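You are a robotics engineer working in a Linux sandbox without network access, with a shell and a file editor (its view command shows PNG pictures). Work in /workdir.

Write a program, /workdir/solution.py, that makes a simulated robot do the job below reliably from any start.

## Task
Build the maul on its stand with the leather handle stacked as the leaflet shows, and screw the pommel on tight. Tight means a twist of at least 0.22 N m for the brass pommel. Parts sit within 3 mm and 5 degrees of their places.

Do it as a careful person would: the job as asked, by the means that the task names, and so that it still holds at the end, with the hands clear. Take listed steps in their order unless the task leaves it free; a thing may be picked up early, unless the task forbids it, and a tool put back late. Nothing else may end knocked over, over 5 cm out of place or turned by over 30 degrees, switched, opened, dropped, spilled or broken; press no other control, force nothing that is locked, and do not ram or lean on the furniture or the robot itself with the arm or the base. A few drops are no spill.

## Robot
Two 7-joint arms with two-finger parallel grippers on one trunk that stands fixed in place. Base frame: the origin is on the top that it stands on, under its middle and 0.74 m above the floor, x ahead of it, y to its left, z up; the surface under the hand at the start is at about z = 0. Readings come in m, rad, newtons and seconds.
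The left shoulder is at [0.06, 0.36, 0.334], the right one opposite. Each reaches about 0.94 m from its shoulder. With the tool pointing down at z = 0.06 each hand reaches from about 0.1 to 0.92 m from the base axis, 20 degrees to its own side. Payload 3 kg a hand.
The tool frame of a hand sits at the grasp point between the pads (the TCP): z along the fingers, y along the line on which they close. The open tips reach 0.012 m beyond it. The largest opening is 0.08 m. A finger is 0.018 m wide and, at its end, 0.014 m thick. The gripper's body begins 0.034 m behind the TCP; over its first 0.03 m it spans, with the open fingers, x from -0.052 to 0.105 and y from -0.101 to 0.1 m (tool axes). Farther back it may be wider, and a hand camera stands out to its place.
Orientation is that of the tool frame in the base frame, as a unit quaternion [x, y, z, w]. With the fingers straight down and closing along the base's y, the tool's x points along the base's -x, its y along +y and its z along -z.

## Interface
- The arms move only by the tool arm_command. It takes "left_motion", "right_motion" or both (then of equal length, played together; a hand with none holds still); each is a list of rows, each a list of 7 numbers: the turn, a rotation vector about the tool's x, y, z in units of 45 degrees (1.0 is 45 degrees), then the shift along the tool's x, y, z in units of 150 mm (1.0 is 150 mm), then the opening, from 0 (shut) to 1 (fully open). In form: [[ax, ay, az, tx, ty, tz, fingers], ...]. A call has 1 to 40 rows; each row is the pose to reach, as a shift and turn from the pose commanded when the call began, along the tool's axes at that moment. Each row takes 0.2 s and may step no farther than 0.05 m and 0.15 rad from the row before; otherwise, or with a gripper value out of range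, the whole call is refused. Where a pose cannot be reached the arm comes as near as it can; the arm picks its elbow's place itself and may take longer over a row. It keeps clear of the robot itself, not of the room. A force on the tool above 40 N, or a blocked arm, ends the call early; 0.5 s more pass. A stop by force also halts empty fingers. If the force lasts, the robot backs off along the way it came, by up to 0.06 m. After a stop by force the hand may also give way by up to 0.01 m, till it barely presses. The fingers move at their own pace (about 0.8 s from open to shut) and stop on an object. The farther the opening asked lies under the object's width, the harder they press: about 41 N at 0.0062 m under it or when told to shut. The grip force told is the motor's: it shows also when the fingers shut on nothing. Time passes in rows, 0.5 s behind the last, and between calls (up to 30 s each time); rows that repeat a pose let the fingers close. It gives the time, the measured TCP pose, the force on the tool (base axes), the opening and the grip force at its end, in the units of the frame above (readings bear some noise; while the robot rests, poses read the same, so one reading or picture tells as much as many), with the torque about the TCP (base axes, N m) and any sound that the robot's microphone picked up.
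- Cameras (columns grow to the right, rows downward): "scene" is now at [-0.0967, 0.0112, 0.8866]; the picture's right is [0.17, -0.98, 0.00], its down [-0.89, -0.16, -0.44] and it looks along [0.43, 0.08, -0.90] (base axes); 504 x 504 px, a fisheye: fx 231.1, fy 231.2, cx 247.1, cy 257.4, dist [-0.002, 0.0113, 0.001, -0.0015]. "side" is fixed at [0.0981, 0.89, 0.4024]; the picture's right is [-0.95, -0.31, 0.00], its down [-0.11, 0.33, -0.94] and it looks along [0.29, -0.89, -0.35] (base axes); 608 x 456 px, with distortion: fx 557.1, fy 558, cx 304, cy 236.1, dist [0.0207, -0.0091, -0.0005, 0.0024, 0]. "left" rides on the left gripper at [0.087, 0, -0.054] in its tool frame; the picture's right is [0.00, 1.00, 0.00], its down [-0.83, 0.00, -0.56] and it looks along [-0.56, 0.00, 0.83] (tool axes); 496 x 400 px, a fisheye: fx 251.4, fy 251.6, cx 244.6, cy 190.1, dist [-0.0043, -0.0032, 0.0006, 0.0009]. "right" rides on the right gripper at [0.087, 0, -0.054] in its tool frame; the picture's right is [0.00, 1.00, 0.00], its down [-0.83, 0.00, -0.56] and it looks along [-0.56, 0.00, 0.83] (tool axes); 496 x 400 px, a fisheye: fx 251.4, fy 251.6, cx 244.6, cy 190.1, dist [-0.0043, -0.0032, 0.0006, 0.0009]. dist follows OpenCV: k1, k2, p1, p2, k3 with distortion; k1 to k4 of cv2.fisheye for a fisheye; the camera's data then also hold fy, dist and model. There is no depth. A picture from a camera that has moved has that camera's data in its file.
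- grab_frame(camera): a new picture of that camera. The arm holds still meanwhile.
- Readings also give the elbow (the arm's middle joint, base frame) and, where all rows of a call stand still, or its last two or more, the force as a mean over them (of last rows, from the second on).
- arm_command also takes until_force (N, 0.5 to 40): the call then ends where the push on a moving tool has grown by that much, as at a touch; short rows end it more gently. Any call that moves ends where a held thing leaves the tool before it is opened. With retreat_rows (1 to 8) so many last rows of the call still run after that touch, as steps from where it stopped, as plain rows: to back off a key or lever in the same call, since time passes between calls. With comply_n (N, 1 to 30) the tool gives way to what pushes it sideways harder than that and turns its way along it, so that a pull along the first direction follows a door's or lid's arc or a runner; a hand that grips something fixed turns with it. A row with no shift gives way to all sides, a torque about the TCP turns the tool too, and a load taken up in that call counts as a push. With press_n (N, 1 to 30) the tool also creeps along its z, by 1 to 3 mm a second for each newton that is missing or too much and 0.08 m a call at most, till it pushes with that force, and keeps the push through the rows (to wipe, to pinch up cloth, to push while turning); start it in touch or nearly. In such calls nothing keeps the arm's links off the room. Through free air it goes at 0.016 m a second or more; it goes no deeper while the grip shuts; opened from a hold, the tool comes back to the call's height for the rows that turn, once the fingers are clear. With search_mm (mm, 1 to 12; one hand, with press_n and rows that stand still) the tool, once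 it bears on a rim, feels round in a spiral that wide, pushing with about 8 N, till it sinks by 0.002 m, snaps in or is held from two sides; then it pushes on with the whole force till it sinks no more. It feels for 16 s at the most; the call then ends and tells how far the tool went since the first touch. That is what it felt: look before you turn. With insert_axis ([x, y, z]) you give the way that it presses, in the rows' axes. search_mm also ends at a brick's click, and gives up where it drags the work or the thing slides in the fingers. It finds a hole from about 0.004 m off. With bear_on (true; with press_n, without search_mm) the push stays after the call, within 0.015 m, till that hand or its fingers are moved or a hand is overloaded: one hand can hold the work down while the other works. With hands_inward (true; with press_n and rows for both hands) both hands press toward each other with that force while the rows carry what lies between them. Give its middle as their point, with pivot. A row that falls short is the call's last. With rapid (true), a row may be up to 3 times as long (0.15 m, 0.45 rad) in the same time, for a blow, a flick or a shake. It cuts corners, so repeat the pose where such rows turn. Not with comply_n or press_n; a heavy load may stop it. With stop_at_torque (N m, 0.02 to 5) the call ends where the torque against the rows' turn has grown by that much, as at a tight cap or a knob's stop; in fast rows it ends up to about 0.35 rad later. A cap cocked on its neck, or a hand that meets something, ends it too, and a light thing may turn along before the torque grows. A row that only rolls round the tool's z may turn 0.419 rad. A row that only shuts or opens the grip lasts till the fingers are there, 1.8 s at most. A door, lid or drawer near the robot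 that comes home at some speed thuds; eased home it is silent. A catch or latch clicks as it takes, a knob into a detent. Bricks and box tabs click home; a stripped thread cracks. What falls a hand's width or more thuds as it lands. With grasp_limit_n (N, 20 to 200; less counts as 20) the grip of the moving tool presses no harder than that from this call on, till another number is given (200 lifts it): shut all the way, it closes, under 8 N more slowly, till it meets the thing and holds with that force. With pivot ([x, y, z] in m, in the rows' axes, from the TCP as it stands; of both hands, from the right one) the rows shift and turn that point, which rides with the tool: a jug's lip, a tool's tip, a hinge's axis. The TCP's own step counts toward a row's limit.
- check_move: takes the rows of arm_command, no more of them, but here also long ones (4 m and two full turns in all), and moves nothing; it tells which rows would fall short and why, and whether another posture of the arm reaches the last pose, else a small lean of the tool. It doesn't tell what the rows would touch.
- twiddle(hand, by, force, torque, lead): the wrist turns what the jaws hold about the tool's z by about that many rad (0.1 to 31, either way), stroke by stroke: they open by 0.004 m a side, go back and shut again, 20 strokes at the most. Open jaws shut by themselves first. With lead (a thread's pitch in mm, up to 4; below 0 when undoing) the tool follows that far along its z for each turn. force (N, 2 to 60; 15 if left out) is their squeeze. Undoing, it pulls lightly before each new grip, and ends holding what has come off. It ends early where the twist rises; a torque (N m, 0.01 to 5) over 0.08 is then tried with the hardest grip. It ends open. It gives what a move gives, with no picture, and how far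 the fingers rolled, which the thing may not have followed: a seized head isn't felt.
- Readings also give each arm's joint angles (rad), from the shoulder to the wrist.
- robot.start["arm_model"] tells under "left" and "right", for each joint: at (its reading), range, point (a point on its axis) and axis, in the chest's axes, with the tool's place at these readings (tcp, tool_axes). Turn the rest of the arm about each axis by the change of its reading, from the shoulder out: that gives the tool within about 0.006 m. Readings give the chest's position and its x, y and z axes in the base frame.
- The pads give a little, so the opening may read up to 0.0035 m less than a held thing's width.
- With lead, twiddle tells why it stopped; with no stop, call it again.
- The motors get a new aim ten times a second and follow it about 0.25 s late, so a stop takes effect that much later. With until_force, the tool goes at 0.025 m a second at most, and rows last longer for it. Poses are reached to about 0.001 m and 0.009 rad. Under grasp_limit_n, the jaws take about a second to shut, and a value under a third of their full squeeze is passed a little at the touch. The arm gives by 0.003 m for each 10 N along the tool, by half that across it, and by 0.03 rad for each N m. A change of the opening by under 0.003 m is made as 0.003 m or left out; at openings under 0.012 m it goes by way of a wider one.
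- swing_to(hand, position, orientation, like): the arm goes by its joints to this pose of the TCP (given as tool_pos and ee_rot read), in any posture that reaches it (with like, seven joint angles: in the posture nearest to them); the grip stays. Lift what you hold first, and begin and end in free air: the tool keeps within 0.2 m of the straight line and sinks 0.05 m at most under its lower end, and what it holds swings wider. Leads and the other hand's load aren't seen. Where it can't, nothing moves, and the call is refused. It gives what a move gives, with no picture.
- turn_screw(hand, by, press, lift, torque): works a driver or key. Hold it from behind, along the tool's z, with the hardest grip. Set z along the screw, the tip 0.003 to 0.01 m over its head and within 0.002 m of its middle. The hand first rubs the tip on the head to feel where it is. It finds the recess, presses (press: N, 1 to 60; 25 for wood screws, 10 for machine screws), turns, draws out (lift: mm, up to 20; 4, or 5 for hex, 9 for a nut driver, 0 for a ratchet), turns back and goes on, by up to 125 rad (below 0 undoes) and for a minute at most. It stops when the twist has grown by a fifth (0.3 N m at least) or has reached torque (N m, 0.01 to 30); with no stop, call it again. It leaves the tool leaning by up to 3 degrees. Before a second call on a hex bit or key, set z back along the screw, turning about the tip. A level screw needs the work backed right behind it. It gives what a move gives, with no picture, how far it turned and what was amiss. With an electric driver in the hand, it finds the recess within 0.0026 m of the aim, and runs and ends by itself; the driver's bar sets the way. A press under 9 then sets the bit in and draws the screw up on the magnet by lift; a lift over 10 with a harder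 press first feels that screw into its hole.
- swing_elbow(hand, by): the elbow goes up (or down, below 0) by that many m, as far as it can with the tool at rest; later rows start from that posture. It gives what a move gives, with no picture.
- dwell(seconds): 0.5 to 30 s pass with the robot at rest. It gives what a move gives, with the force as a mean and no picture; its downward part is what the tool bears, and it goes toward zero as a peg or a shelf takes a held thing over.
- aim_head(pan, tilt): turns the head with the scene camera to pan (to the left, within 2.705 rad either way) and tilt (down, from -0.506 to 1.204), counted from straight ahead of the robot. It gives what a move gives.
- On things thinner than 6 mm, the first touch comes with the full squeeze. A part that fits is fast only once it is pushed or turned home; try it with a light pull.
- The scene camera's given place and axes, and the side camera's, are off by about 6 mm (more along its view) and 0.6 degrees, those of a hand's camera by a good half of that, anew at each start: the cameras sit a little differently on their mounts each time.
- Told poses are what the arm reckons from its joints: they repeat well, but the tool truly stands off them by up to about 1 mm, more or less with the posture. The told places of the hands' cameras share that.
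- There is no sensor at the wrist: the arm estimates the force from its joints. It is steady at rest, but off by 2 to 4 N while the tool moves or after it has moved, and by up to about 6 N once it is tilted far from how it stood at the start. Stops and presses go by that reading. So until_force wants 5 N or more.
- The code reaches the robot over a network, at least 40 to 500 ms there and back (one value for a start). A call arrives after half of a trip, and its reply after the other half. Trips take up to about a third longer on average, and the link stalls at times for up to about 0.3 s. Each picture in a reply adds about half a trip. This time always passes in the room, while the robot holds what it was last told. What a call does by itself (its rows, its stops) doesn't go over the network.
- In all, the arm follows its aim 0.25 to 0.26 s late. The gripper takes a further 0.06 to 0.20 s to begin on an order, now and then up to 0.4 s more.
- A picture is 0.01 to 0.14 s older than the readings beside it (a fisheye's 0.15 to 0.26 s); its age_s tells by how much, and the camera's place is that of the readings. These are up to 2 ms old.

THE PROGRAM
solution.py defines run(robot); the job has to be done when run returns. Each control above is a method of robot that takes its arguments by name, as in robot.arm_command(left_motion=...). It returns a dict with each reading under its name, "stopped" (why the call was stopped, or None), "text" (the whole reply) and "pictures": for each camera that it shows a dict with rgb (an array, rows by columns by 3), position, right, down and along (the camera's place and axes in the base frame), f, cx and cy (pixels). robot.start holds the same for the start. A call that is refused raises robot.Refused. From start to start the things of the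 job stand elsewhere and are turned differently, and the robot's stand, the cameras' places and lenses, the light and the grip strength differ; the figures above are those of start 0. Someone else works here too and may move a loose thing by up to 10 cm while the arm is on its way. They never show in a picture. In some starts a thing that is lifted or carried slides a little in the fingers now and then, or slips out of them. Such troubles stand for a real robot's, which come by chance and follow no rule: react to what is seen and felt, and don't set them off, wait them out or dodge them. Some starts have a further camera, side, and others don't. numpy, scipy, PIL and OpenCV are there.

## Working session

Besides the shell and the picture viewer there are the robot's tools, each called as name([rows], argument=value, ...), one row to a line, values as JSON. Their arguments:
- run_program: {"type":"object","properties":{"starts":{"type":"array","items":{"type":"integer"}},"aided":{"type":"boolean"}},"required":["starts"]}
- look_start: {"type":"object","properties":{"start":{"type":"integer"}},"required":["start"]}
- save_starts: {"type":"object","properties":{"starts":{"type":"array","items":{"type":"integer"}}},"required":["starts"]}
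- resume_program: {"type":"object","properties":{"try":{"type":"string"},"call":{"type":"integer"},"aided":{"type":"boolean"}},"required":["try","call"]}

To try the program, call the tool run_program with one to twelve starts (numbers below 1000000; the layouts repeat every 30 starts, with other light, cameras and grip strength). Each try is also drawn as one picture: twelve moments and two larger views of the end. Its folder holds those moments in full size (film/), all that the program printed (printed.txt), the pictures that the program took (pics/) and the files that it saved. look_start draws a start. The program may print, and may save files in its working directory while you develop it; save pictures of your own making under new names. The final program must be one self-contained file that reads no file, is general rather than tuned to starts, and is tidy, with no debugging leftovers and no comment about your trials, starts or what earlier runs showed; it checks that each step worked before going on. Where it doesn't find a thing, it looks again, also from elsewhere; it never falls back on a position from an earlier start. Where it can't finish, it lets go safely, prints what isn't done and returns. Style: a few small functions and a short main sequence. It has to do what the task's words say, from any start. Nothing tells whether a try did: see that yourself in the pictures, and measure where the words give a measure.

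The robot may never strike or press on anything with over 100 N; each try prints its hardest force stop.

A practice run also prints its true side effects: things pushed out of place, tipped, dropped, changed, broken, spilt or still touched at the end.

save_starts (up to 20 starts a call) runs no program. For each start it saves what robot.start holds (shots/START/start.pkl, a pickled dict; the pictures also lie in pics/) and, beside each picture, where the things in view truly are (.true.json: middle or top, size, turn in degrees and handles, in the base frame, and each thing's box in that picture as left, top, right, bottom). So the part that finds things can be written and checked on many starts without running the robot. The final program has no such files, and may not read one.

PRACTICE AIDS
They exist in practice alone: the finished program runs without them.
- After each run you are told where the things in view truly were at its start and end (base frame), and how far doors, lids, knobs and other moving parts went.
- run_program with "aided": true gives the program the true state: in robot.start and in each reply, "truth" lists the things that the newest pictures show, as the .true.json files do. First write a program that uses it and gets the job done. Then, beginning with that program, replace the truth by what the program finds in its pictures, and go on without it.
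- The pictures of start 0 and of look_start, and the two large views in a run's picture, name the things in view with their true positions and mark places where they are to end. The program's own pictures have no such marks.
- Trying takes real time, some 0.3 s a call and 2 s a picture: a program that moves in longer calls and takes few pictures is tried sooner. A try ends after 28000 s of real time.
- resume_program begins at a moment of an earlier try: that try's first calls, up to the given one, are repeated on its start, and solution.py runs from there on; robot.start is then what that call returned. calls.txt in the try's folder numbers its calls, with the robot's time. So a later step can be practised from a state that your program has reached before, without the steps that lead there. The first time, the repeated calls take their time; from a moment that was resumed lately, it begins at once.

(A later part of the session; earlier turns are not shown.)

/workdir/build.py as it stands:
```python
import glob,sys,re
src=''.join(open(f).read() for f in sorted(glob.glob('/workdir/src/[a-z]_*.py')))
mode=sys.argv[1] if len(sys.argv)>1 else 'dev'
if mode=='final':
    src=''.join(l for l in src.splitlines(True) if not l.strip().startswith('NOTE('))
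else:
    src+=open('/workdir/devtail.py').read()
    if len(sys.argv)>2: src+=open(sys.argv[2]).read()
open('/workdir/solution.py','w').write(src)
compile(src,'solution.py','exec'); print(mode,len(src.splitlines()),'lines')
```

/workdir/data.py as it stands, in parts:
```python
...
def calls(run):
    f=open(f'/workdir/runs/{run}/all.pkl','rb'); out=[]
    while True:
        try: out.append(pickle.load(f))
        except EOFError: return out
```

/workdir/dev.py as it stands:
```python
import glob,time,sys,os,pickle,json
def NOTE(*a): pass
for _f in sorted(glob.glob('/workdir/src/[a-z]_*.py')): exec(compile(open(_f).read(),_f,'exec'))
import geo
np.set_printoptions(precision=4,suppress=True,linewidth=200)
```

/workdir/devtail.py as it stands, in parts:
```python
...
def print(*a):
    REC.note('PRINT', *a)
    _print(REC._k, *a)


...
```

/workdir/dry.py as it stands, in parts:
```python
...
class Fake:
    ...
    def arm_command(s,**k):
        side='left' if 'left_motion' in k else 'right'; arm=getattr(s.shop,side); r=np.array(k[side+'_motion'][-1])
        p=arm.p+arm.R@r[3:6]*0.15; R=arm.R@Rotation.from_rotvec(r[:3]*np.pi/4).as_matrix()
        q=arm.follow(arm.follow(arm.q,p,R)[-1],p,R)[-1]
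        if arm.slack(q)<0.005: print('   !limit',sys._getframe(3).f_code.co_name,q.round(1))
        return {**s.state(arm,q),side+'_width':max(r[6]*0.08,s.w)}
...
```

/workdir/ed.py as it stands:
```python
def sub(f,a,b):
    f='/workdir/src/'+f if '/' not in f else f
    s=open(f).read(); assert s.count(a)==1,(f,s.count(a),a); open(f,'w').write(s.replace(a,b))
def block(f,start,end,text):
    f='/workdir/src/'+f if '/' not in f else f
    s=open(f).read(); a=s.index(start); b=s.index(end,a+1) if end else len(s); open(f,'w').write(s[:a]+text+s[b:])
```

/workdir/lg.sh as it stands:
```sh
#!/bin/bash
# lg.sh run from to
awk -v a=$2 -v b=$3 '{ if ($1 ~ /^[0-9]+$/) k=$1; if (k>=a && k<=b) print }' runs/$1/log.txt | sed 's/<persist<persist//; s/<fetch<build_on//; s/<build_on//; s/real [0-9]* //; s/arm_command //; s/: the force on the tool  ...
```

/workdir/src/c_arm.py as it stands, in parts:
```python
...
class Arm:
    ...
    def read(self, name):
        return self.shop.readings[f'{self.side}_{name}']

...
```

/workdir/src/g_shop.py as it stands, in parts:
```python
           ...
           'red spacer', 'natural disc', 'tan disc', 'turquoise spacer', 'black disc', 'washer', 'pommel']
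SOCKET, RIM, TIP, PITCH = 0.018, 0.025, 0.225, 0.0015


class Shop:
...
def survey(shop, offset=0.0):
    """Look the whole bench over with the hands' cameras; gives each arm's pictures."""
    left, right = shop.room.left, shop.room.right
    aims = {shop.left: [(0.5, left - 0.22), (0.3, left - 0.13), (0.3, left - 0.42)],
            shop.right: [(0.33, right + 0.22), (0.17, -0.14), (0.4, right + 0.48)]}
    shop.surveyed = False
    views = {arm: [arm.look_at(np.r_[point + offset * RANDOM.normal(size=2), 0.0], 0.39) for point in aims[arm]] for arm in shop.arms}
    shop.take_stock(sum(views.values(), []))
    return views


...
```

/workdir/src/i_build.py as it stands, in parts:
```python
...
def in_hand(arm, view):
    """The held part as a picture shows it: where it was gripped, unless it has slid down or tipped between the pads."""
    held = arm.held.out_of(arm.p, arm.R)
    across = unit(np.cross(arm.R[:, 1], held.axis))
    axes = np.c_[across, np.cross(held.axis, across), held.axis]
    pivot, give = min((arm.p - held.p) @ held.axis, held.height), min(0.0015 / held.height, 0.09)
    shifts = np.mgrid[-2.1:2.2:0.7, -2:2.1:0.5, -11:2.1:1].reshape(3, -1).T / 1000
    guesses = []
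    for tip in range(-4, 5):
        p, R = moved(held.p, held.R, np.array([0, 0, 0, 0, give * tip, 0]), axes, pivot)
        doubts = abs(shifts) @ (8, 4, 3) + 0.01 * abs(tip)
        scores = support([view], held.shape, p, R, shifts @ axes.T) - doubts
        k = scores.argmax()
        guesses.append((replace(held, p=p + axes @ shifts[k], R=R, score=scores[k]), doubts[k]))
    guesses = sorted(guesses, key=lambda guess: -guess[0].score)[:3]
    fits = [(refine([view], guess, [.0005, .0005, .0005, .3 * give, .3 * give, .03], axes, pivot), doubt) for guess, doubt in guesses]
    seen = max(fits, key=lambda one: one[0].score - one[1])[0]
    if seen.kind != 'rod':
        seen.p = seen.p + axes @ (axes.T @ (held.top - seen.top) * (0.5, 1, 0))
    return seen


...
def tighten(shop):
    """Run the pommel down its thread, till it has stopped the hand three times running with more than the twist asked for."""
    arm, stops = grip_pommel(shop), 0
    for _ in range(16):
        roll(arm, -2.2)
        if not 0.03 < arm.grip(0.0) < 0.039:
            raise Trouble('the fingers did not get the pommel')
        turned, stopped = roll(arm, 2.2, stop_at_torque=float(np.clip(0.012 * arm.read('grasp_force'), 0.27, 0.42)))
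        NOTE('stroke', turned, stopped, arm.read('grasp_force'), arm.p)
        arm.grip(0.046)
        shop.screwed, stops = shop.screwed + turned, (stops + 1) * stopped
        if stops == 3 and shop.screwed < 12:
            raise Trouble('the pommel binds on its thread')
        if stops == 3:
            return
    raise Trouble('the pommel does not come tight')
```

```bash
cd /workdir && cat > tqs.py <<'EOF'
from data import *
for run in sorted(os.path.basename(r) for r in glob.glob('runs/'+sys.argv[1])):
    out=[];prev=None
    for k,n,tag,kw,r in calls(run):
        if 'stop_at_torque' in kw:
            s='left' if 'left_motion' in kw else 'right'
            out.append('%.1f%s(%.2f)'%(abs(r[s+'_joint angles'][6]-prev[s+'_joint angles'][6]),'*' if r['stopped'] else '',r[s+'_ft_torque'][2]-prev[s+'_ft_torque'][2])); F=r[s+'_grasp_force']; lim=kw['stop_at_torque']; z=r[s+'_tool_pos'][2]
        if n!='grab_frame': prev=r
    if out: print(run,'F %.0f lim %.2f z %.4f'%(F,lim,z),' '.join(out))
EOF
python tqs.py '031*'; python tqs.py '029*'; python tqs.py '026*'
```

```text
031_start136 F 45 lim 0.42 z 0.2316 3.9(0.10) 3.9(0.12) 3.9(0.01) 3.9(-0.11) 3.1*(-0.42) 0.5*(-0.03) 0.3*(-0.22)
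031_start137 F 41 lim 0.42 z 0.2301 4.2(0.05) 4.2(-0.16) 4.2(0.00) 4.2(-0.03) 2.6*(-0.04) 0.3*(-0.11) 0.3*(0.02)
031_start138 F 45 lim 0.42 z 0.2309 4.0(-0.03) 3.9(0.04) 3.9(0.00) 3.9(0.12) 2.4*(0.14) 0.3*(-0.07) 0.6*(-0.04)
031_start139 F 23 lim 0.28 z 0.2275 3.7(0.01) 3.6(-0.11) 3.6(-0.01) 3.6(-0.17) 2.8*(-0.06) 0.3*(0.02) 0.2*(0.10)
031_start144 F 26 lim 0.31 z 0.2279 1.3*(0.22) 4.2(-0.09) 4.2(0.01) 4.2(0.01) 4.2(0.05) 0.7*(0.04) 0.5*(-0.36) 0.4*(-0.20)
031_start148 F 32 lim 0.39 z 0.2303 4.2(0.28) 4.2(-0.11) 4.2(-0.19) 4.2(-0.11) 2.5*(0.15) 0.3*(-0.11) 0.6*(0.06)
031_start166 F 31 lim 0.37 z 0.2311 4.0(0.09) 3.9(-0.08) 3.9(0.04) 3.9(-0.02) 2.8*(-0.06) 0.4*(-0.09) 0.4*(-0.28)
029_start106 F 24 lim 0.27 z 0.2316 4.0(0.04) 3.9(0.11) 3.9(-0.06) 3.9(0.05) 2.7*(-0.11) 0.3*(-0.06) 0.5*(-0.09)
029_start107 F 38 lim 0.42 z 0.2293 4.2(0.15) 4.2(-0.08) 4.2(0.23) 4.2(0.07) 3.0*(-0.03) 0.3*(-0.04) 0.6*(-0.12)
029_start49 F 31 lim 0.38 z 0.2292 3.7(-0.03) 3.5(-0.17) 3.5(-0.05) 3.5(-0.13) 3.4*(-0.18) 0.4*(-0.04) 0.4*(0.02)
029_start68 F 30 lim 0.38 z 0.2308 4.1(0.08) 4.0(-0.12) 4.0(-0.11) 4.0(-0.13) 3.2*(-0.19) 0.6*(-0.20) 0.6*(-0.08)
029_start77 F 34 lim 0.40 z 0.2290 4.2(-0.07) 4.2(-0.12) 4.2(-0.11) 4.2(-0.14) 2.8*(-0.16) 0.4*(0.08) 0.8*(-0.07)
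029_start78 F 31 lim 0.39 z 0.2313 3.8(-0.11) 3.7(0.00) 3.7(0.03) 3.7(0.04) 2.9*(-0.10) 0.3*(-0.20) 0.3*(-0.21)
029_start84 F 35 lim 0.42 z 0.2321 4.1(0.08) 4.2(-0.11) 4.1(0.07) 4.2(-0.03) 2.1*(0.25) 0.7*(-0.01) 0.4*(-0.16)
026_start38 F 24 lim 0.29 z 0.2318 4.1(0.10) 4.0(0.03) 4.0(0.04) 4.0(-0.08) 2.9*(-0.02) 0.3*(-0.05) 0.5*(-0.06)
026_start47 F 40 lim 0.42 z 0.2303 4.2(0.08) 4.2(0.07) 4.2(0.12) 4.2(-0.10) 2.6*(-0.08) 0.3*(0.04) 0.3*(-0.18)
026_start51 F 38 lim 0.42 z 0.2298 3.8(-0.02) 3.3(0.03) 3.3(-0.09) 3.3(0.05) 2.9*(0.00) 0.4*(-0.27) 0.5*(-0.24)
026_start54 F 41 lim 0.42 z 0.2328 4.1(-0.10) 4.2(-0.08) 4.2(0.20) 4.1(-0.09) 2.8*(0.00) 0.5*(-0.22) 0.2*(-0.20)
026_start56 F 36 lim 0.42 z 0.2278 3.7(-0.14) 3.3(-0.15) 3.3(0.03) 3.2(-0.10) 3.2*(0.09) 0.6*(-0.20) 0.2*(-0.15)
026_start88 F 36 lim 0.42 z 0.2301 4.2(0.06) 4.2(0.15) 4.2(-0.08) 4.2(0.02) 2.3*(0.01) 0.3*(-0.17) 0.6*(-0.12)
026_start89 F 26 lim 0.31 z 0.2288 4.2(0.01) 4.2(0.02) 4.2(-0.11) 4.1(-0.18) 2.3*(0.14) 0.7*(0.02) 0.8*(-0.04)
```

```bash
cd /workdir && cat > e_tmp.py <<'EOF'
from ed import *
sub('i_build.py','min(0.0015 / held.height, 0.09)','min(0.0015 / held.height, 0.025)')
sub('g_shop.py','shop.right: [(0.33, right + 0.22), (0.17, -0.14), (0.4, right + 0.48)]}','shop.right: [(0.33, right + 0.22), (0.17, -0.14), (0.4, right + 0.48), (0.58, right + 0.22)]}')
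EOF
python e_tmp.py; ./lg.sh 031_start139 396 409 200; cat > solution.py <<'EOF'
import numpy as np
def run(robot):
    r = robot.start
    s = 'left' if r['left_tool_pos'][2] < r['right_tool_pos'][2] else 'right'
    def go(a, o, n=1):
        rows = [[0, 0, a * (k + 1) / n / (np.pi / 4), 0, 0, a * (k + 1) / n * (o == 0) * 0.0015 / (2 * np.pi) / 0.15, o] for k in range(n)]
        return robot.arm_command(**{s + '_motion': rows + rows[-1:]})
    q = r[s + '_joint angles'][6]
    print('q7', q)
    r = go(1.0, 0.575, 3)
    r = go(1.0, 0.575, 3)
    print('q7', r[s + '_joint angles'][6], 'T', r[s + '_ft_torque'])
    r = robot.arm_command(**{s + '_motion': [[0] * 7]})
    q0, t0 = r[s + '_joint angles'][6], r[s + '_ft_torque'][2]
    print('grip', r[s + '_width'], r[s + '_grasp_force'], t0)
    for a, n in ((-0.1, 22), (0.1, 30)):
        out = []
        for _ in range(n):
            r = go(a, 0)
            out.append('%.1f:%.2f' % (r[s + '_joint angles'][6] - q0, r[s + '_ft_torque'][2] - t0))
        print(' '.join(out))
EOF
```

```text
396 t=632.4 right roll<tighten [0.3564, -0.1971, 0.228] w 0.0459 F [-2.3, -2.5, 0.6] q    
397 t=634.0 right grip<tighten [0.3567, -0.1977, 0.2281] w 0.0356 F [-1.3, -0.6, 0.7] q    
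398 t=636.9 right roll<tighten [0.3566, -0.1965, 0.2274] w 0.0356 F [-0.9, -0.8, 0.0] q   {'stop_at_torque': 0.28800000000000003} stopped in row 9 (right hand): the torque grew by the amount asked; th
   NOTE 398 stroke 2.779 True 24.0 [ 0.357 -0.196  0.227]
399 t=638.0 right grip<tighten [0.3566, -0.1966, 0.2273] w 0.0456 F [-1.6, -1.8, -0.1] q    
400 t=640.3 right roll<tighten [0.3566, -0.1969, 0.2276] w 0.0456 F [-0.8, -1.3, -0.2] q    
401 t=642.0 right grip<tighten [0.3568, -0.1967, 0.2277] w 0.0356 F [0.7, -0.6, 0.3] q    
402 t=643.2 right roll<tighten [0.3571, -0.1966, 0.2273] w 0.0354 F [-1.6, -1.7, -0.8] q   {'stop_at_torque': 0.2856} stopped in row 3 (right hand): the torque grew by the amount asked; the commanded 
   NOTE 402 stroke 0.331 True 23.2 [ 0.357 -0.197  0.227]
403 t=644.2 right grip<tighten [0.3571, -0.1967, 0.2272] w 0.0464 F [-2.6, -1.9, -0.8] q    
404 t=645.3 right roll<tighten [0.357, -0.1965, 0.2271] w 0.0464 F [-1.0, -1.9, 1.1] q    
405 t=646.9 right grip<tighten [0.3571, -0.1965, 0.2273] w 0.0359 F [-0.7, -1.3, 1.1] q    
406 t=648.0 right roll<tighten [0.357, -0.1963, 0.2275] w 0.0351 F [-3.3, -3.2, 1.0] q   {'stop_at_torque': 0.2784} stopped in row 2 (right hand): the torque grew by the amount asked; the commanded po
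   NOTE 406 stroke 0.231 True 22.6 [ 0.357 -0.196  0.228]
407 t=649.1 right grip<tighten [0.3571, -0.1964, 0.2275] w 0.0462 F [-2.7, -4.1, 0.5] q    
PRINT The maul is built and its pommel is tight.
408 t=650.6 right move<raise_hands<let_go [0.3565, -0.1967, 0.2852] w 0.0462 F [-0.8, -2.4, 1.3] q    
409 t=654.0 swing_to right swing_straight<swing<raise_hands<let_go [0.4301, -0.3241, 0.4241] w 0.0462 F [-2.3, -0.6, 0.3] q [-0.162, -0.401, 0.206, 2.199, 0.087, 1.635, 0.005]   
```

resume_program(try="031_start139", call=407, aided=true)

```text
start 139: the program ran to its end; ended at 710 s after 55 calls; force stops 0; side effects: ml pommel is still touched; picture: runs/032_start139/film.png
truly, at the start (base frame, m): maul stand middle [0.358, -0.196, 0.013], turned 153.0 degrees; maul rod middle [0.364, 0.333, 0.113], turned 89.0 degrees; maul head middle [0.358, 0.159, 0.044], turned -90.0 degrees; brass bolster middle [0.444, 0.211, 0.011], turned 106.0 degrees; black leather disc middle [0.235, -0.461, 0.015], turned -180.0 degrees; turquoise leather spacer middle [0.252, 0.224, 0.02], turned -90.0 degrees; tan leather disc middle [0.4, -0.538, 0.015], turned 58.0 degrees; natural leather disc middle [0.207, 0.322, 0.013], turned 125.0 degrees; red leather spacer middle [0.26, -0.33, 0.02], turned -90.0 degrees; tan leather disc middle [0.365, 0.06, 0.015], turned -119.0 degrees; red leather spacer middle [0.33, -0.54, 0.02], turned -90.0 degrees; natural leather disc middle [0.402, -0.339, 0.015], turned -92.0 degrees; tan leather disc middle [0.235, -0.555, 0.015], turned -40.0 degrees; turquoise leather spacer middle [0.33, -0.47, 0.02], turned -90.0 degrees; black leather disc middle [0.422, 0.274, 0.015], turned -86.0 degrees; steel washer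 middle [0.26, -0.4, 0.019], turned -90.0 degrees
truly, at the end (base frame, m): maul stand middle [0.358, -0.197, 0.013], turned 152.0 degrees; maul rod middle [0.358, -0.196, 0.122], turned 149.0 degrees; maul head middle [0.358, -0.197, 0.062], turned 104.0 degrees; brass bolster middle [0.357, -0.196, 0.102], turned 119.0 degrees; black leather disc middle [0.358, -0.197, 0.114], turned -101.0 degrees; turquoise leather spacer middle [0.358, -0.197, 0.122], turned -32.0 degrees; tan leather disc middle [0.358, -0.197, 0.16], turned 86.0 degrees; natural leather disc middle [0.358, -0.197, 0.143], turned -155.0 degrees; red leather spacer middle [0.358, -0.197, 0.151], turned -31.0 degrees; tan leather disc middle [0.358, -0.197, 0.131], turned 119.0 degrees; red leather spacer middle [0.358, -0.197, 0.168], turned -62.0 degrees; natural leather disc middle [0.358, -0.197, 0.177], turned -78.0 degrees; tan leather disc middle [0.358, -0.197, 0.189], turned -56.0 degrees; turquoise leather spacer middle [0.358, -0.197, 0.197], turned -77.0 degrees; black leather disc middle [0.358, -0.197, 0.206], turned 137.0 degrees; steel washer middle [0.358, -0.197, 0.213], turned -62.0 degrees
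q7 -1.911
q7 -0.112 T [0.18, -0.08, -0.03]
grip 0.0356 23.8 -0.03
-0.1:-0.30 -0.2:-0.28 -0.3:-0.17 -0.3:-0.39 -0.4:-0.20 -0.5:-0.29 -0.6:-0.29 -0.7:-0.19 -0.8:-0.26 -0.9:-0.39 -1.0:-0.20 -1.1:-0.26 -1.2:-0.19 -1.2:-0.21 -1.3:-0.30 -1.4:-0.29 -1.5:-0.25 -1.6:-0.32 -1.7:-0.12 -1.8:-0.20 -1.9:-0.34 -2.0:-0.40
-1.9:0.01 -1.8:0.10 -1.7:0.31 -1.6:0.25 -1.5:0.22 -1.4:0.33 -1.3:0.02 -1.3:0.14 -1.2:0.37 -1.1:0.24 -1.0:0.32 -0.9:0.21 -0.8:0.10 -0.7:0.37 -0.6:0.23 -0.5:0.09 -0.5:0.27 -0.4:0.04 -0.3:0.12 -0.2:0.21 -0.1:0.28 -0.0:0.19 0.1:0.19 0.2:0.15 0.3:0.23 0.4:0.37 0.4:0.06 0.5:0.18 0.6:0.13 0.7:0.24
```

```bash
cd /workdir && cat > solution.py <<'EOF'
import numpy as np
def run(robot):
    r = robot.start
    s = 'left' if r['left_tool_pos'][2] < r['right_tool_pos'][2] else 'right'
    def go(a, o, step=0.4, **k):
        n = int(abs(a) / step) + 1
        rows = [[0, 0, a * (j + 1) / n / (np.pi / 4), 0, 0, 0, o] for j in range(n)]
        return robot.arm_command(**{s + '_motion': rows}, **k)
    q = lambda r: r[s + '_joint angles'][6]
    for step in (0.4, 0.12):
      for o, lims in ((0.575, (0.08, 0.12, 0.16, 0.2, 0.25)), (0, (0.28, 0.32, 0.36, 0.4, 0.45, 0.5))):
        out = []
        for lim in lims:
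            r = go(-2.0 - q(r), 0.575)
            if o == 0:
                r = robot.arm_command(**{s + '_motion': [[0] * 7]})
            q0 = q(r)
            r = go(2.4, o, step, stop_at_torque=lim)
            out.append('%.2f:%.1f%s' % (lim, q(r) - q0, '*' if r['stopped'] else ''))
            if o == 0:
                r = robot.arm_command(**{s + '_motion': [[0] * 6 + [0.575]]})
        print(step, 'open' if o else 'shut', ' '.join(out))
EOF
```

```text
(no output)
```

resume_program(try="031_start139", call=407, aided=true)

```text
start 139: the program ran to its end; ended at 777 s after 68 calls; force stops 0; side effects: none; picture: runs/033_start139/film.png
truly, at the start (base frame, m): maul stand middle [0.358, -0.196, 0.013], turned 153.0 degrees; maul rod middle [0.364, 0.333, 0.113], turned 89.0 degrees; maul head middle [0.358, 0.159, 0.044], turned -90.0 degrees; brass bolster middle [0.444, 0.211, 0.011], turned 106.0 degrees; black leather disc middle [0.235, -0.461, 0.015], turned -180.0 degrees; turquoise leather spacer middle [0.252, 0.224, 0.02], turned -90.0 degrees; tan leather disc middle [0.4, -0.538, 0.015], turned 58.0 degrees; natural leather disc middle [0.207, 0.322, 0.013], turned 125.0 degrees; red leather spacer middle [0.26, -0.33, 0.02], turned -90.0 degrees; tan leather disc middle [0.365, 0.06, 0.015], turned -119.0 degrees; red leather spacer middle [0.33, -0.54, 0.02], turned -90.0 degrees; natural leather disc middle [0.402, -0.339, 0.015], turned -92.0 degrees; tan leather disc middle [0.235, -0.555, 0.015], turned -40.0 degrees; turquoise leather spacer middle [0.33, -0.47, 0.02], turned -90.0 degrees; black leather disc middle [0.422, 0.274, 0.015], turned -86.0 degrees; steel washer middle [0.26, -0.4,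 0.019], turned -90.0 degrees
truly, at the end (base frame, m): maul stand middle [0.357, -0.197, 0.013], turned 150.0 degrees; maul head middle [0.358, -0.197, 0.062], turned 102.0 degrees; brass bolster middle [0.357, -0.197, 0.102], turned 117.0 degrees; black leather disc middle [0.357, -0.197, 0.114], turned -103.0 degrees; turquoise leather spacer middle [0.357, -0.197, 0.122], turned -34.0 degrees; tan leather disc middle [0.358, -0.197, 0.16], turned 83.0 degrees; natural leather disc middle [0.358, -0.197, 0.143], turned -157.0 degrees; red leather spacer middle [0.358, -0.197, 0.151], turned -33.0 degrees; tan leather disc middle [0.357, -0.197, 0.131], turned 117.0 degrees; red leather spacer middle [0.357, -0.197, 0.168], turned -64.0 degrees; natural leather disc middle [0.357, -0.197, 0.177], turned -80.0 degrees; tan leather disc middle [0.357, -0.197, 0.189], turned -58.0 degrees; turquoise leather spacer middle [0.357, -0.197, 0.197], turned -79.0 degrees; black leather disc middle [0.357, -0.197, 0.206], turned 135.0 degrees; steel washer middle [0.357, -0.197, 0.213], turned -64.0 degrees; brass pommel middle [0.357, -0.197, 0.226], turned -79.0 degrees
0.4 open 0.08:0.3* 0.12:2.2 0.16:2.2 0.20:2.2 0.25:2.2
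0.4 shut 0.28:0.3* 0.32:0.2* 0.36:0.3* 0.40:0.3* 0.45:0.6* 0.50:0.4*
0.12 open 0.08:2.2 0.12:2.2 0.16:2.2 0.20:2.2 0.25:2.2
0.12 shut 0.28:0.2* 0.32:0.5* 0.36:0.1* 0.40:0.5* 0.45:1.9* 0.50:2.2
```

```bash
cd /workdir && cat > e_tmp.py <<'EOF'
from ed import *
sub('i_build.py',"stop_at_torque=float(np.clip(0.012 * arm.read('grasp_force'), 0.27, 0.42)))","stop_at_torque=TWIST)")
sub('g_shop.py',"SOCKET, RIM, TIP, PITCH = 0.018, 0.025, 0.225, 0.0015\n","SOCKET, RIM, TIP, PITCH = 0.018, 0.025, 0.225, 0.0015\nTWIST = 0.22 + 0.15  # what is asked for, and the most that the wrist's reading may be off\n")
EOF
python e_tmp.py; python build.py final && grep -n "NOTE\|open(\|import" solution.py && cp solution.py final_034.py
```

```text
final 1285 lines
2:from copy import copy
3:from dataclasses import dataclass, field, replace
4:from functools import partial
5:from itertools import permutations, product
7:import cv2
8:import numpy as np
9:from scipy.spatial.transform import Rotation
```

run_program(starts=[180,181,182,183,184,185,186,187,189,190])

```text
start 180: the program ran to its end; ended at 748 s after 435 calls; force stops 0; side effects: none; picture: runs/034_start180/film.png
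truly, at the start (base frame, m): maul stand middle [0.351, 0.009, 0.013], turned -153.0 degrees; maul rod middle [0.348, 0.41, 0.113], turned 13.0 degrees; maul head middle [0.396, 0.223, 0.044], turned 44.0 degrees; brass bolster middle [0.42, 0.302, 0.015], turned -80.0 degrees; black leather disc middle [0.161, -0.158, 0.006], turned 16.0 degrees; turquoise leather spacer middle [0.251, 0.349, 0.02], turned -91.0 degrees; tan leather disc middle [0.407, -0.202, 0.015], turned -15.0 degrees; natural leather disc middle [0.25, 0.209, 0.015], turned -91.0 degrees; red leather spacer middle [0.26, -0.18, 0.02], turned -90.0 degrees; tan leather disc middle [0.421, 0.403, 0.015], turned 78.0 degrees; red leather spacer middle [0.33, -0.39, 0.02], turned -90.0 degrees; natural leather disc middle [0.369, -0.15, 0.015], turned 174.0 degrees; tan leather disc middle [0.165, -0.251, 0.006], turned 180.0 degrees; turquoise leather spacer middle [0.33, -0.32, 0.02], turned -90.0 degrees; black leather disc middle [0.273, 0.414, 0.015], turned -57.0 degrees; steel washer middle [0.26, -0.25, 0.019], turned -90.0 degrees
truly, at the end (base frame, m): maul stand middle [0.351, 0.009, 0.013], turned -153.0 degrees; maul rod middle [0.351, 0.01, 0.122], turned -33.0 degrees; maul head middle [0.351, 0.01, 0.062], turned 56.0 degrees; brass bolster middle [0.351, 0.01, 0.103], turned -110.0 degrees; black leather disc middle [0.351, 0.01, 0.205], turned -48.0 degrees; turquoise leather spacer middle [0.351, 0.01, 0.197], turned -78.0 degrees; tan leather disc middle [0.351, 0.01, 0.159], turned 9.0 degrees; natural leather disc middle [0.351, 0.01, 0.176], turned -63.0 degrees; red leather spacer middle [0.351, 0.01, 0.151], turned -126.0 degrees; tan leather disc middle [0.351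, 0.01, 0.131], turned 34.0 degrees; red leather spacer middle [0.351, 0.01, 0.168], turned -93.0 degrees; natural leather disc middle [0.351, 0.01, 0.143], turned -146.0 degrees; tan leather disc middle [0.351, 0.01, 0.188], turned 132.0 degrees; turquoise leather spacer middle [0.351, 0.01, 0.122], turned -107.0 degrees; black leather disc middle [0.351, 0.01, 0.114], turned -84.0 degrees; steel washer middle [0.351, 0.01, 0.212], turned -123.0 degrees
the pommel slipped out of the fingers; trying again
the right arm cannot get there; trying again
the right arm cannot get there; trying again
the right arm cannot get there
giving up. Not done: pommel, tightening the pommel

start 181: the program ran to its end; ended at 669 s after 402 calls; force stops 0; side effects: none; picture: runs/034_start181/film.png
truly, at the start (base frame, m): maul stand middle [0.33, 0.07, 0.013], turned 62.0 degrees; maul rod middle [0.416, 0.5, 0.113], turned -25.0 degrees; maul head middle [0.365, 0.345, 0.044], turned -90.0 degrees; brass bolster middle [0.443, 0.316, 0.014], turned -94.0 degrees; black leather disc middle [0.214, -0.241, 0.013], turned -90.0 degrees; turquoise leather spacer middle [0.26, 0.41, 0.02], turned -90.0 degrees; tan leather disc middle [0.354, -0.222, 0.015], turned 1.0 degrees; natural leather disc middle [0.3, 0.466, 0.015], turned 47.0 degrees; red leather spacer middle [0.26, -0.13, 0.02], turned -90.0 degrees; tan leather disc middle [0.29, 0.527, 0.012], turned -76.0 degrees; red leather spacer middle [0.33, -0.34, 0.02], turned -90.0 degrees; natural leather disc middle [0.398, -0.129, 0.015], turned 100.0 degrees; tan leather disc middle [0.144, -0.192, 0.006], turned 83.0 degrees; turquoise leather spacer middle [0.33, -0.27, 0.02], turned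 -90.0 degrees; black leather disc middle [0.435, 0.426, 0.015], turned 124.0 degrees; steel washer middle [0.26, -0.2, 0.019], turned -90.0 degrees
truly, at the end (base frame, m): maul stand middle [0.33, 0.07, 0.013], turned 62.0 degrees; maul rod middle [0.33, 0.07, 0.122], turned 5.0 degrees; maul head middle [0.33, 0.07, 0.062], turned -160.0 degrees; brass bolster middle [0.33, 0.07, 0.102], turned -89.0 degrees; black leather disc middle [0.33, 0.07, 0.206], turned -87.0 degrees; turquoise leather spacer middle [0.33, 0.07, 0.122], turned -111.0 degrees; tan leather disc middle [0.33, 0.07, 0.189], turned -25.0 degrees; natural leather disc middle [0.33, 0.07, 0.143], turned 38.0 degrees; red leather spacer middle [0.33, 0.07, 0.151], turned -130.0 degrees; tan leather disc middle [0.33, 0.07, 0.131], turned -74.0 degrees; red leather spacer middle [0.33, 0.07, 0.168], turned -101.0 degrees; natural leather disc middle [0.33, 0.07, 0.177], turned 105.0 degrees; tan leather disc middle [0.33, 0.07, 0.16], turned 11.0 degrees; turquoise leather spacer middle [0.33, 0.07, 0.197], turned -100.0 degrees; black leather disc middle [0.33, 0.07, 0.114], turned 99.0 degrees; steel washer middle [0.33, 0.07, 0.213], turned -130.0 degrees
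The maul is built and its pommel is tight.

start 182: the program ran to its end; ended at 767 s after 439 calls; force stops 0; side effects: none; picture: runs/034_start182/film.png
truly, at the start (base frame, m): maul stand middle [0.322, 0.042, 0.013], turned -176.0 degrees; maul rod middle [0.331, 0.44, 0.113], turned 57.0 degrees; maul head middle [0.36, 0.353, 0.044], turned -91.0 degrees; brass bolster middle [0.392, 0.282, 0.015], turned -42.0 degrees; black leather disc middle [0.161, -0.138, 0.006], turned 103.0 degrees; turquoise leather spacer middle [0.255, 0.419, 0.02], turned -91.0 degrees; tan leather disc middle [0.416, -0.375, 0.015], turned 165.0 degrees; natural leather disc middle [0.254, 0.279, 0.015], turned -91.0 degrees; red leather spacer middle [0.26, -0.13, 0.02], turned -90.0 degrees; tan leather disc middle [0.422, 0.45, 0.015], turned 30.0 degrees; red leather spacer middle [0.33, -0.34, 0.02], turned -90.0 degrees; natural leather disc middle [0.365, -0.139, 0.015], turned 149.0 degrees; tan leather disc middle [0.17, -0.21, 0.006], turned -81.0 degrees; turquoise leather spacer middle [0.33, -0.27, 0.02], turned -90.0 degrees; black leather disc middle [0.22, 0.495, 0.015], turned -16.0 degrees; steel washer middle [0.26, -0.2, 0.019], turned -90.0 degrees
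truly, at the end (base frame, m): maul stand middle [0.322, 0.042, 0.013], turned -176.0 degrees; maul rod middle [0.322, 0.042, 0.122], turned 7.0 degrees; maul head middle [0.322, 0.042, 0.062], turned -126.0 degrees; brass bolster middle [0.322, 0.042, 0.102], turned -22.0 degrees; black leather disc middle [0.322, 0.041, 0.206], turned 101.0 degrees; turquoise leather spacer middle [0.322, 0.042, 0.122], turned -99.0 degrees; tan leather disc middle [0.322, 0.042, 0.131], turned -138.0 degrees; natural leather disc middle [0.322, 0.041, 0.177], turned -116.0 degrees; red leather spacer middle [0.322, 0.041, 0.151], turned -128.0 degrees; tan leather disc middle [0.321, 0.042, 0.16], turned 5.0 degrees; red leather spacer middle [0.322, 0.041, 0.168], turned -49.0 degrees; natural leather disc middle [0.322, 0.042, 0.143], turned -168.0 degrees; tan leather disc middle [0.322, 0.041, 0.189], turned -143.0 degrees; turquoise leather spacer middle [0.322, 0.041, 0.197], turned -93.0 degrees; black leather disc middle [0.322, 0.041, 0.114], turned -32.0 degrees; steel washer middle [0.322, 0.041, 0.213], turned -107.0 degrees
the natural disc is not where it was; trying again
The maul is built and its pommel is tight.

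start 183: the program ran to its end; ended at 864 s after 515 calls; force stops 0; side effects: none; picture: runs/034_start183/film.png
truly, at the start (base frame, m): maul stand middle [0.297, -0.068, 0.013], turned 85.0 degrees; maul rod middle [0.581, 0.258, 0.014], turned 177.0 degrees; maul head middle [0.373, 0.165, 0.044], turned -2.0 degrees; brass bolster middle [0.353, 0.414, 0.015], turned 64.0 degrees; black leather disc middle [0.149, -0.199, 0.006], turned -14.0 degrees; turquoise leather spacer middle [0.26, 0.31, 0.02], turned -90.0 degrees; tan leather disc middle [0.439, -0.328, 0.015], turned -175.0 degrees; natural leather disc middle [0.254, 0.414, 0.015], turned -7.0 degrees; red leather spacer middle [0.26, -0.23, 0.02], turned -90.0 degrees; tan leather disc middle [0.439, 0.327, 0.015], turned -69.0 degrees; red leather spacer middle [0.33, -0.44, 0.02], turned -90.0 degrees; natural leather disc middle [0.412, -0.251, 0.015], turned -141.0 degrees; tan leather disc middle [0.235, -0.37, 0.015], turned -61.0 degrees; turquoise leather spacer middle [0.33, -0.37, 0.02], turned -90.0 degrees; black leather disc middle [0.279, 0.359, 0.015], turned 3.0 degrees; steel washer middle [0.26, -0.3, 0.019], turned -90.0 degrees
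truly, at the end (base frame, m): maul stand middle [0.297, -0.068, 0.013], turned 85.0 degrees; maul rod middle [0.297, -0.068, 0.122], turned 148.0 degrees; maul head middle [0.297, -0.068, 0.062], turned 13.0 degrees; brass bolster middle [0.297, -0.068, 0.102], turned 108.0 degrees; black leather disc middle [0.297, -0.068, 0.114], turned -92.0 degrees; turquoise leather spacer middle [0.296, -0.068, 0.197], turned -113.0 degrees; tan leather disc middle [0.296, -0.068, 0.131], turned -142.0 degrees; natural leather disc middle [0.296, -0.068, 0.143], turned 7.0 degrees; red leather spacer middle [0.296, -0.068, 0.151], turned -48.0 degrees; tan leather disc middle [0.296, -0.068, 0.189], turned -116.0 degrees; red leather spacer middle [0.297, -0.068, 0.168], turned -17.0 degrees; natural leather disc middle [0.297, -0.068, 0.177], turned -99.0 degrees; tan leather disc middle [0.297, -0.068, 0.16], turned -33.0 degrees; turquoise leather spacer middle [0.297, -0.068, 0.122], turned -62.0 degrees; black leather disc middle [0.296, -0.068, 0.206], turned 2.0 degrees; steel washer middle [0.296, -0.068, 0.213], turned -91.0 degrees
the turquoise spacer does not go on; trying again
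The maul is built and its pommel is tight.

start 184: the program ran to its end; ended at 609 s after 409 calls; force stops 0; side effects: none; picture: runs/034_start184/film.png
truly, at the start (base frame, m): maul stand middle [0.33, 0.012, 0.013], turned 1.0 degrees; maul rod middle [0.353, 0.368, 0.113], turned 98.0 degrees; maul head middle [0.394, 0.516, 0.044], turned -171.0 degrees; brass bolster middle [0.376, 0.254, 0.015], turned 26.0 degrees; black leather disc middle [0.16, -0.118, 0.006], turned -51.0 degrees; turquoise leather spacer middle [0.256, 0.419, 0.02], turned -89.0 degrees; tan leather disc middle [0.344, -0.133, 0.015], turned 30.0 degrees; natural leather disc middle [0.44, 0.436, 0.014], turned -74.0 degrees; red leather spacer middle [0.259, -0.138, 0.02], turned -90.0 degrees; tan leather disc middle [0.261, 0.51, 0.015], turned -116.0 degrees; red leather spacer middle [0.329, -0.348, 0.02], turned -90.0 degrees; natural leather disc middle [0.407, -0.132, 0.015], turned 109.0 degrees; tan leather disc middle [0.207, -0.24, 0.011], turned -3.0 degrees; turquoise leather spacer middle [0.329, -0.278, 0.02], turned -90.0 degrees; black leather disc middle [0.257, 0.349, 0.015], turned -89.0 degrees; steel washer middle [0.259, -0.208, 0.019], turned -90.0 degrees
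truly, at the end (base frame, m): maul stand middle [0.33, 0.012, 0.013], turned 1.0 degrees; maul rod middle [0.33, 0.012, 0.122], turned 65.0 degrees; maul head middle [0.329, 0.012, 0.062], turned 119.0 degrees; brass bolster middle [0.329, 0.012, 0.102], turned -27.0 degrees; black leather disc middle [0.329, 0.012, 0.206], turned -104.0 degrees; turquoise leather spacer middle [0.33, 0.012, 0.122], turned -85.0 degrees; tan leather disc middle [0.329, 0.012, 0.16], turned 35.0 degrees; natural leather disc middle [0.33, 0.012, 0.177], turned -76.0 degrees; red leather spacer middle [0.33, 0.012, 0.168], turned -126.0 degrees; tan leather disc middle [0.329, 0.012, 0.131], turned -154.0 degrees; red leather spacer middle [0.33, 0.012, 0.151], turned -69.0 degrees; natural leather disc middle [0.329, 0.012, 0.143], turned 116.0 degrees; tan leather disc middle [0.329, 0.012, 0.189], turned -40.0 degrees; turquoise leather spacer middle [0.33, 0.012, 0.197], turned -84.0 degrees; black leather disc middle [0.33, 0.012, 0.114], turned -70.0 degrees; steel washer middle [0.33, 0.012, 0.213], turned -84.0 degrees
The maul is built and its pommel is tight.

start 185: the program ran to its end; ended at 899 s after 452 calls; force stops 0; side effects: none; picture: runs/034_start185/film.png
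truly, at the start (base frame, m): maul stand middle [0.354, 0.065, 0.013], turned 130.0 degrees; maul rod middle [0.332, 0.473, 0.113], turned 145.0 degrees; maul head middle [0.458, 0.416, 0.041], turned -52.0 degrees; brass bolster middle [0.364, 0.232, 0.014], turned -141.0 degrees; black leather disc middle [0.156, -0.122, 0.006], turned -71.0 degrees; turquoise leather spacer middle [0.26, 0.415, 0.02], turned -90.0 degrees; tan leather disc middle [0.407, -0.224, 0.015], turned -58.0 degrees; natural leather disc middle [0.377, 0.365, 0.015], turned -101.0 degrees; red leather spacer middle [0.26, -0.13, 0.02], turned -90.0 degrees; tan leather disc middle [0.214, 0.524, 0.012], turned -100.0 degrees; red leather spacer middle [0.33, -0.34, 0.02], turned -90.0 degrees; natural leather disc middle [0.4, -0.147, 0.015], turned 47.0 degrees; tan leather disc middle [0.26, -0.285, 0.015], turned 170.0 degrees; turquoise leather spacer middle [0.33, -0.27, 0.02], turned -90.0 degrees; black leather disc middle [0.216, 0.47, 0.013], turned -164.0 degrees; steel washer middle [0.26, -0.2, 0.019], turned -90.0 degrees
truly, at the end (base frame, m): maul stand middle [0.354, 0.065, 0.013], turned 130.0 degrees; maul rod middle [0.354, 0.065, 0.122], turned 73.0 degrees; maul head middle [0.353, 0.065, 0.062], turned -53.0 degrees; brass bolster middle [0.353, 0.066, 0.102], turned 129.0 degrees; black leather disc middle [0.353, 0.065, 0.114], turned -118.0 degrees; turquoise leather spacer middle [0.353, 0.066, 0.122], turned -92.0 degrees; tan leather disc middle [0.353, 0.065, 0.131], turned -45.0 degrees; natural leather disc middle [0.354, 0.065, 0.143], turned -106.0 degrees; red leather spacer middle [0.353, 0.065, 0.151], turned -153.0 degrees; tan leather disc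 middle [0.353, 0.065, 0.189], turned -93.0 degrees; red leather spacer middle [0.353, 0.065, 0.168], turned -62.0 degrees; natural leather disc middle [0.353, 0.065, 0.177], turned 45.0 degrees; tan leather disc middle [0.353, 0.065, 0.16], turned 124.0 degrees; turquoise leather spacer middle [0.353, 0.065, 0.197], turned -123.0 degrees; black leather disc middle [0.353, 0.065, 0.206], turned -133.0 degrees; steel washer middle [0.353, 0.065, 0.213], turned -133.0 degrees
no black disc in view; trying again
the right arm cannot get there; trying again
The maul is built and its pommel is tight.

start 186: the program ran to its end; ended at 798 s after 432 calls; force stops 0; side effects: none; picture: runs/034_start186/film.png
truly, at the start (base frame, m): maul stand middle [0.353, 0.08, 0.013], turned -81.0 degrees; maul rod middle [0.577, 0.465, 0.015], turned -12.0 degrees; maul head middle [0.345, 0.538, 0.041], turned -147.0 degrees; brass bolster middle [0.365, 0.27, 0.015], turned -90.0 degrees; black leather disc middle [0.182, -0.252, 0.006], turned 98.0 degrees; turquoise leather spacer middle [0.26, 0.41, 0.02], turned -90.0 degrees; tan leather disc middle [0.447, -0.283, 0.013], turned 84.0 degrees; natural leather disc middle [0.214, 0.52, 0.012], turned -134.0 degrees; red leather spacer middle [0.26, -0.13, 0.02], turned -90.0 degrees; tan leather disc middle [0.445, 0.343, 0.013], turned -69.0 degrees; red leather spacer middle [0.33, -0.34, 0.02], turned -90.0 degrees; natural leather disc middle [0.394, -0.166, 0.015], turned -73.0 degrees; tan leather disc middle [0.221, -0.309, 0.015], turned -72.0 degrees; turquoise leather spacer middle [0.33, -0.27, 0.02], turned -90.0 degrees; black leather disc middle [0.26, 0.34, 0.015], turned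 -90.0 degrees; steel washer middle [0.26, -0.2, 0.019], turned -90.0 degrees
truly, at the end (base frame, m): maul stand middle [0.353, 0.08, 0.013], turned -81.0 degrees; maul head middle [0.352, 0.081, 0.062], turned -163.0 degrees; brass bolster middle [0.352, 0.081, 0.102], turned -137.0 degrees; black leather disc middle [0.352, 0.08, 0.206], turned 37.0 degrees; turquoise leather spacer middle [0.352, 0.08, 0.122], turned -92.0 degrees; tan leather disc middle [0.352, 0.081, 0.16], turned 153.0 degrees; natural leather disc middle [0.352, 0.081, 0.177], turned -168.0 degrees; red leather spacer middle [0.352, 0.08, 0.151], turned -137.0 degrees; tan leather disc middle [0.352, 0.08, 0.189], turned -115.0 degrees; red leather spacer middle [0.352, 0.081, 0.168], turned -77.0 degrees; natural leather disc middle [0.352, 0.08, 0.143], turned -90.0 degrees; tan leather disc middle [0.352, 0.08, 0.131], turned -90.0 degrees; turquoise leather spacer middle [0.352, 0.081, 0.197], turned -77.0 degrees; black leather disc middle [0.352, 0.081, 0.114], turned -77.0 degrees; steel washer middle [0.352, 0.081, 0.213], turned -138.0 degrees; brass pommel middle [0.353, 0.08, 0.226], turned -111.0 degrees
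the left arm stopped on its way
The maul is built and its pommel is tight.

start 187: the program ran to its end; ended at 611 s after 404 calls; force stops 0; side effects: none; picture: runs/034_start187/film.png
truly, at the start (base frame, m): maul stand middle [0.325, 0.07, 0.013], turned -159.0 degrees; maul rod middle [0.416, 0.432, 0.113], turned -128.0 degrees; maul head middle [0.357, 0.352, 0.044], turned -89.0 degrees; brass bolster middle [0.394, 0.246, 0.015], turned 87.0 degrees; black leather disc middle [0.234, -0.252, 0.015], turned 102.0 degrees; turquoise leather spacer middle [0.251, 0.415, 0.02], turned -89.0 degrees; tan leather disc middle [0.324, -0.166, 0.015], turned -112.0 degrees; natural leather disc middle [0.253, 0.275, 0.015], turned -89.0 degrees; red leather spacer middle [0.261, -0.13, 0.02], turned -90.0 degrees; tan leather disc middle [0.219, 0.477, 0.015], turned -93.0 degrees; red leather spacer middle [0.332, -0.34, 0.02], turned -90.0 degrees; natural leather disc middle [0.392, -0.175, 0.015], turned -22.0 degrees; tan leather disc middle [0.157, -0.246, 0.006], turned 83.0 degrees; turquoise leather spacer middle [0.332, -0.27, 0.02], turned -90.0 degrees; black leather disc middle [0.371, 0.504, 0.015], turned 18.0 degrees; steel washer middle [0.261, -0.2, 0.019], turned -90.0 degrees
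truly, at the end (base frame, m): maul stand middle [0.325, 0.07, 0.013], turned -159.0 degrees; maul rod middle [0.325, 0.07, 0.122], turned -96.0 degrees; maul head middle [0.326, 0.07, 0.062], turned -125.0 degrees; brass bolster middle [0.325, 0.07, 0.102], turned 82.0 degrees; black leather disc middle [0.325, 0.07, 0.206], turned 82.0 degrees; turquoise leather spacer middle [0.325, 0.069, 0.122], turned -95.0 degrees; tan leather disc middle [0.325, 0.069, 0.189], turned -121.0 degrees; natural leather disc middle [0.325, 0.07, 0.143], turned -84.0 degrees; red leather spacer middle [0.325, 0.07, 0.151], turned -133.0 degrees; tan leather disc middle [0.325, 0.07, 0.131], turned -114.0 degrees; red leather spacer middle [0.325, 0.07, 0.168], turned -70.0 degrees; natural leather disc middle [0.325, 0.07, 0.177], turned -14.0 degrees; tan leather disc middle [0.325, 0.07, 0.16], turned 19.0 degrees; turquoise leather spacer middle [0.325, 0.07, 0.197], turned -66.0 degrees; black leather disc middle [0.325, 0.07, 0.114], turned -17.0 degrees; steel washer middle [0.325, 0.07, 0.213], turned -126.0 degrees
The maul is built and its pommel is tight.

start 189: the program ran to its end; ended at 746 s after 443 calls; force stops 0; side effects: none; picture: runs/034_start189/film.png
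truly, at the start (base frame, m): maul stand middle [0.299, 0.057, 0.013], turned 7.0 degrees; maul rod middle [0.353, 0.475, 0.113], turned 6.0 degrees; maul head middle [0.377, 0.367, 0.044], turned 108.0 degrees; brass bolster middle [0.255, 0.529, 0.012], turned 143.0 degrees; black leather disc middle [0.164, -0.108, 0.006], turned -173.0 degrees; turquoise leather spacer middle [0.26, 0.41, 0.02], turned -90.0 degrees; tan leather disc middle [0.413, -0.364, 0.015], turned 57.0 degrees; natural leather disc middle [0.421, 0.249, 0.015], turned 164.0 degrees; red leather spacer middle [0.26, -0.13, 0.02], turned -90.0 degrees; tan leather disc middle [0.429, 0.449, 0.015], turned -123.0 degrees; red leather spacer middle [0.33, -0.34, 0.02], turned -90.0 degrees; natural leather disc middle [0.412, -0.215, 0.015], turned -153.0 degrees; tan leather disc middle [0.121, -0.238, 0.006], turned 169.0 degrees; turquoise leather spacer middle [0.33, -0.27, 0.02], turned -90.0 degrees; black leather disc middle [0.364, 0.286, 0.015], turned -65.0 degrees; steel washer middle [0.26, -0.2, 0.019], turned -90.0 degrees
truly, at the end (base frame, m): maul stand middle [0.299, 0.057, 0.013], turned 7.0 degrees; maul rod middle [0.299, 0.057, 0.122], turned -50.0 degrees; maul head middle [0.299, 0.058, 0.062], turned 162.0 degrees; brass bolster middle [0.299, 0.057, 0.102], turned 155.0 degrees; black leather disc middle [0.299, 0.057, 0.206], turned 139.0 degrees; turquoise leather spacer middle [0.299, 0.057, 0.122], turned -124.0 degrees; tan leather disc middle [0.299, 0.057, 0.131], turned 86.0 degrees; natural leather disc middle [0.299, 0.057, 0.143], turned 132.0 degrees; red leather spacer middle [0.299, 0.057, 0.168], turned -123.0 degrees; tan leather disc middle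 [0.299, 0.057, 0.189], turned -156.0 degrees; red leather spacer middle [0.299, 0.057, 0.151], turned -64.0 degrees; natural leather disc middle [0.299, 0.057, 0.177], turned -139.0 degrees; tan leather disc middle [0.299, 0.057, 0.16], turned 90.0 degrees; turquoise leather spacer middle [0.299, 0.057, 0.197], turned -110.0 degrees; black leather disc middle [0.299, 0.057, 0.114], turned -55.0 degrees; steel washer middle [0.299, 0.057, 0.213], turned -82.0 degrees
the head slipped out of the fingers; trying again
The maul is built and its pommel is tight.

start 190: the program ran to its end; ended at 652 s after 426 calls; force stops 0; side effects: none; picture: runs/034_start190/film.png
truly, at the start (base frame, m): maul stand middle [0.344, 0.087, 0.013], turned -94.0 degrees; maul rod middle [0.579, 0.436, 0.014], turned -100.0 degrees; maul head middle [0.392, 0.353, 0.044], turned -17.0 degrees; brass bolster middle [0.387, 0.252, 0.015], turned 116.0 degrees; black leather disc middle [0.154, -0.138, 0.006], turned 93.0 degrees; turquoise leather spacer middle [0.26, 0.41, 0.02], turned -90.0 degrees; tan leather disc middle [0.319, -0.134, 0.015], turned 75.0 degrees; natural leather disc middle [0.26, 0.27, 0.015], turned -90.0 degrees; red leather spacer middle [0.26, -0.13, 0.02], turned -90.0 degrees; tan leather disc middle [0.336, 0.505, 0.015], turned -46.0 degrees; red leather spacer middle [0.33, -0.34, 0.02], turned -90.0 degrees; natural leather disc middle [0.396, -0.173, 0.015], turned -101.0 degrees; tan leather disc middle [0.155, -0.258, 0.006], turned 153.0 degrees; turquoise leather spacer middle [0.33, -0.27, 0.02], turned -90.0 degrees; black leather disc middle [0.209, 0.48, 0.011], turned 42.0 degrees; steel washer middle [0.26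, -0.2, 0.019], turned -90.0 degrees
truly, at the end (base frame, m): maul stand middle [0.344, 0.087, 0.013], turned -94.0 degrees; maul rod middle [0.344, 0.087, 0.122], turned 89.0 degrees; maul head middle [0.344, 0.087, 0.062], turned -61.0 degrees; brass bolster middle [0.344, 0.087, 0.102], turned 116.0 degrees; black leather disc middle [0.344, 0.087, 0.114], turned 44.0 degrees; turquoise leather spacer middle [0.344, 0.088, 0.122], turned -105.0 degrees; tan leather disc middle [0.344, 0.087, 0.131], turned 58.0 degrees; natural leather disc middle [0.344, 0.088, 0.177], turned -92.0 degrees; red leather spacer middle [0.344, 0.088, 0.151], turned -133.0 degrees; tan leather disc middle [0.344, 0.087, 0.189], turned -46.0 degrees; red leather spacer middle [0.344, 0.087, 0.168], turned -75.0 degrees; natural leather disc middle [0.344, 0.088, 0.143], turned -103.0 degrees; tan leather disc middle [0.344, 0.088, 0.16], turned 99.0 degrees; turquoise leather spacer middle [0.344, 0.087, 0.197], turned -118.0 degrees; black leather disc middle [0.344, 0.087, 0.206], turned 71.0 degrees; steel washer middle [0.344, 0.087, 0.213], turned -120.0 degrees
The maul is built and its pommel is tight.
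```

```bash
cd /workdir; ls runs/034_start180 runs/034_start180/pics | tail -50 | tr '\n' ' '; tail -75 runs/034_start180/calls.txt | cut -c1-200 | head -30
```

```text
388_right.json 388_right.png 395_right.json 395_right.png 398_right.json 398_right.png 400_right.json 400_right.png 412_left.json 412_left.png 415_left.json 415_left.png 419_left.json 419_left.png 423_right.json 423_right.png 426_right.json 426_right.png 429_right.json 429_right.png 432_right.json 432_right.png 436_left.json 436_left.png 440_left.json 440_left.png 443_left.json 443_left.png 447_right.json 447_right.png 450_right.json 450_right.png 453_right.json 453_right.png 456_right.json 456_right.png 460_left.json 460_left.png 464_left.json 464_left.png 467_left.json 467_left.png 471_right.json 471_right.png 474_right.json 474_right.png 477_right.json 477_right.png 480_right.json 480_right.png 361 630.0 s arm_command
362 632.0 s arm_command
363 633.7 s swing_to
364 635.1 s arm_command
365 637.3 s arm_command
366 639.0 s swing_to
367 641.2 s swing_to
368 642.5 s dwell
369 642.9 s grab_frame
370 644.7 s swing_to
371 646.0 s dwell
372 646.4 s grab_frame
373 648.8 s swing_to
374 650.1 s dwell
375 650.4 s grab_frame
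376 652.2 s swing_to
377 654.0 s swing_to
378 655.4 s dwell
379 655.7 s grab_frame
380 657.9 s swing_to
381 659.2 s dwell
382 659.5 s grab_frame
383 661.4 s swing_to
384 662.6 s dwell
385 663.0 s grab_frame
386 664.9 s swing_to
387 666.2 s dwell
388 666.6 s grab_frame
389 673.9 s swing_to
390 675.7 s swing_to
```

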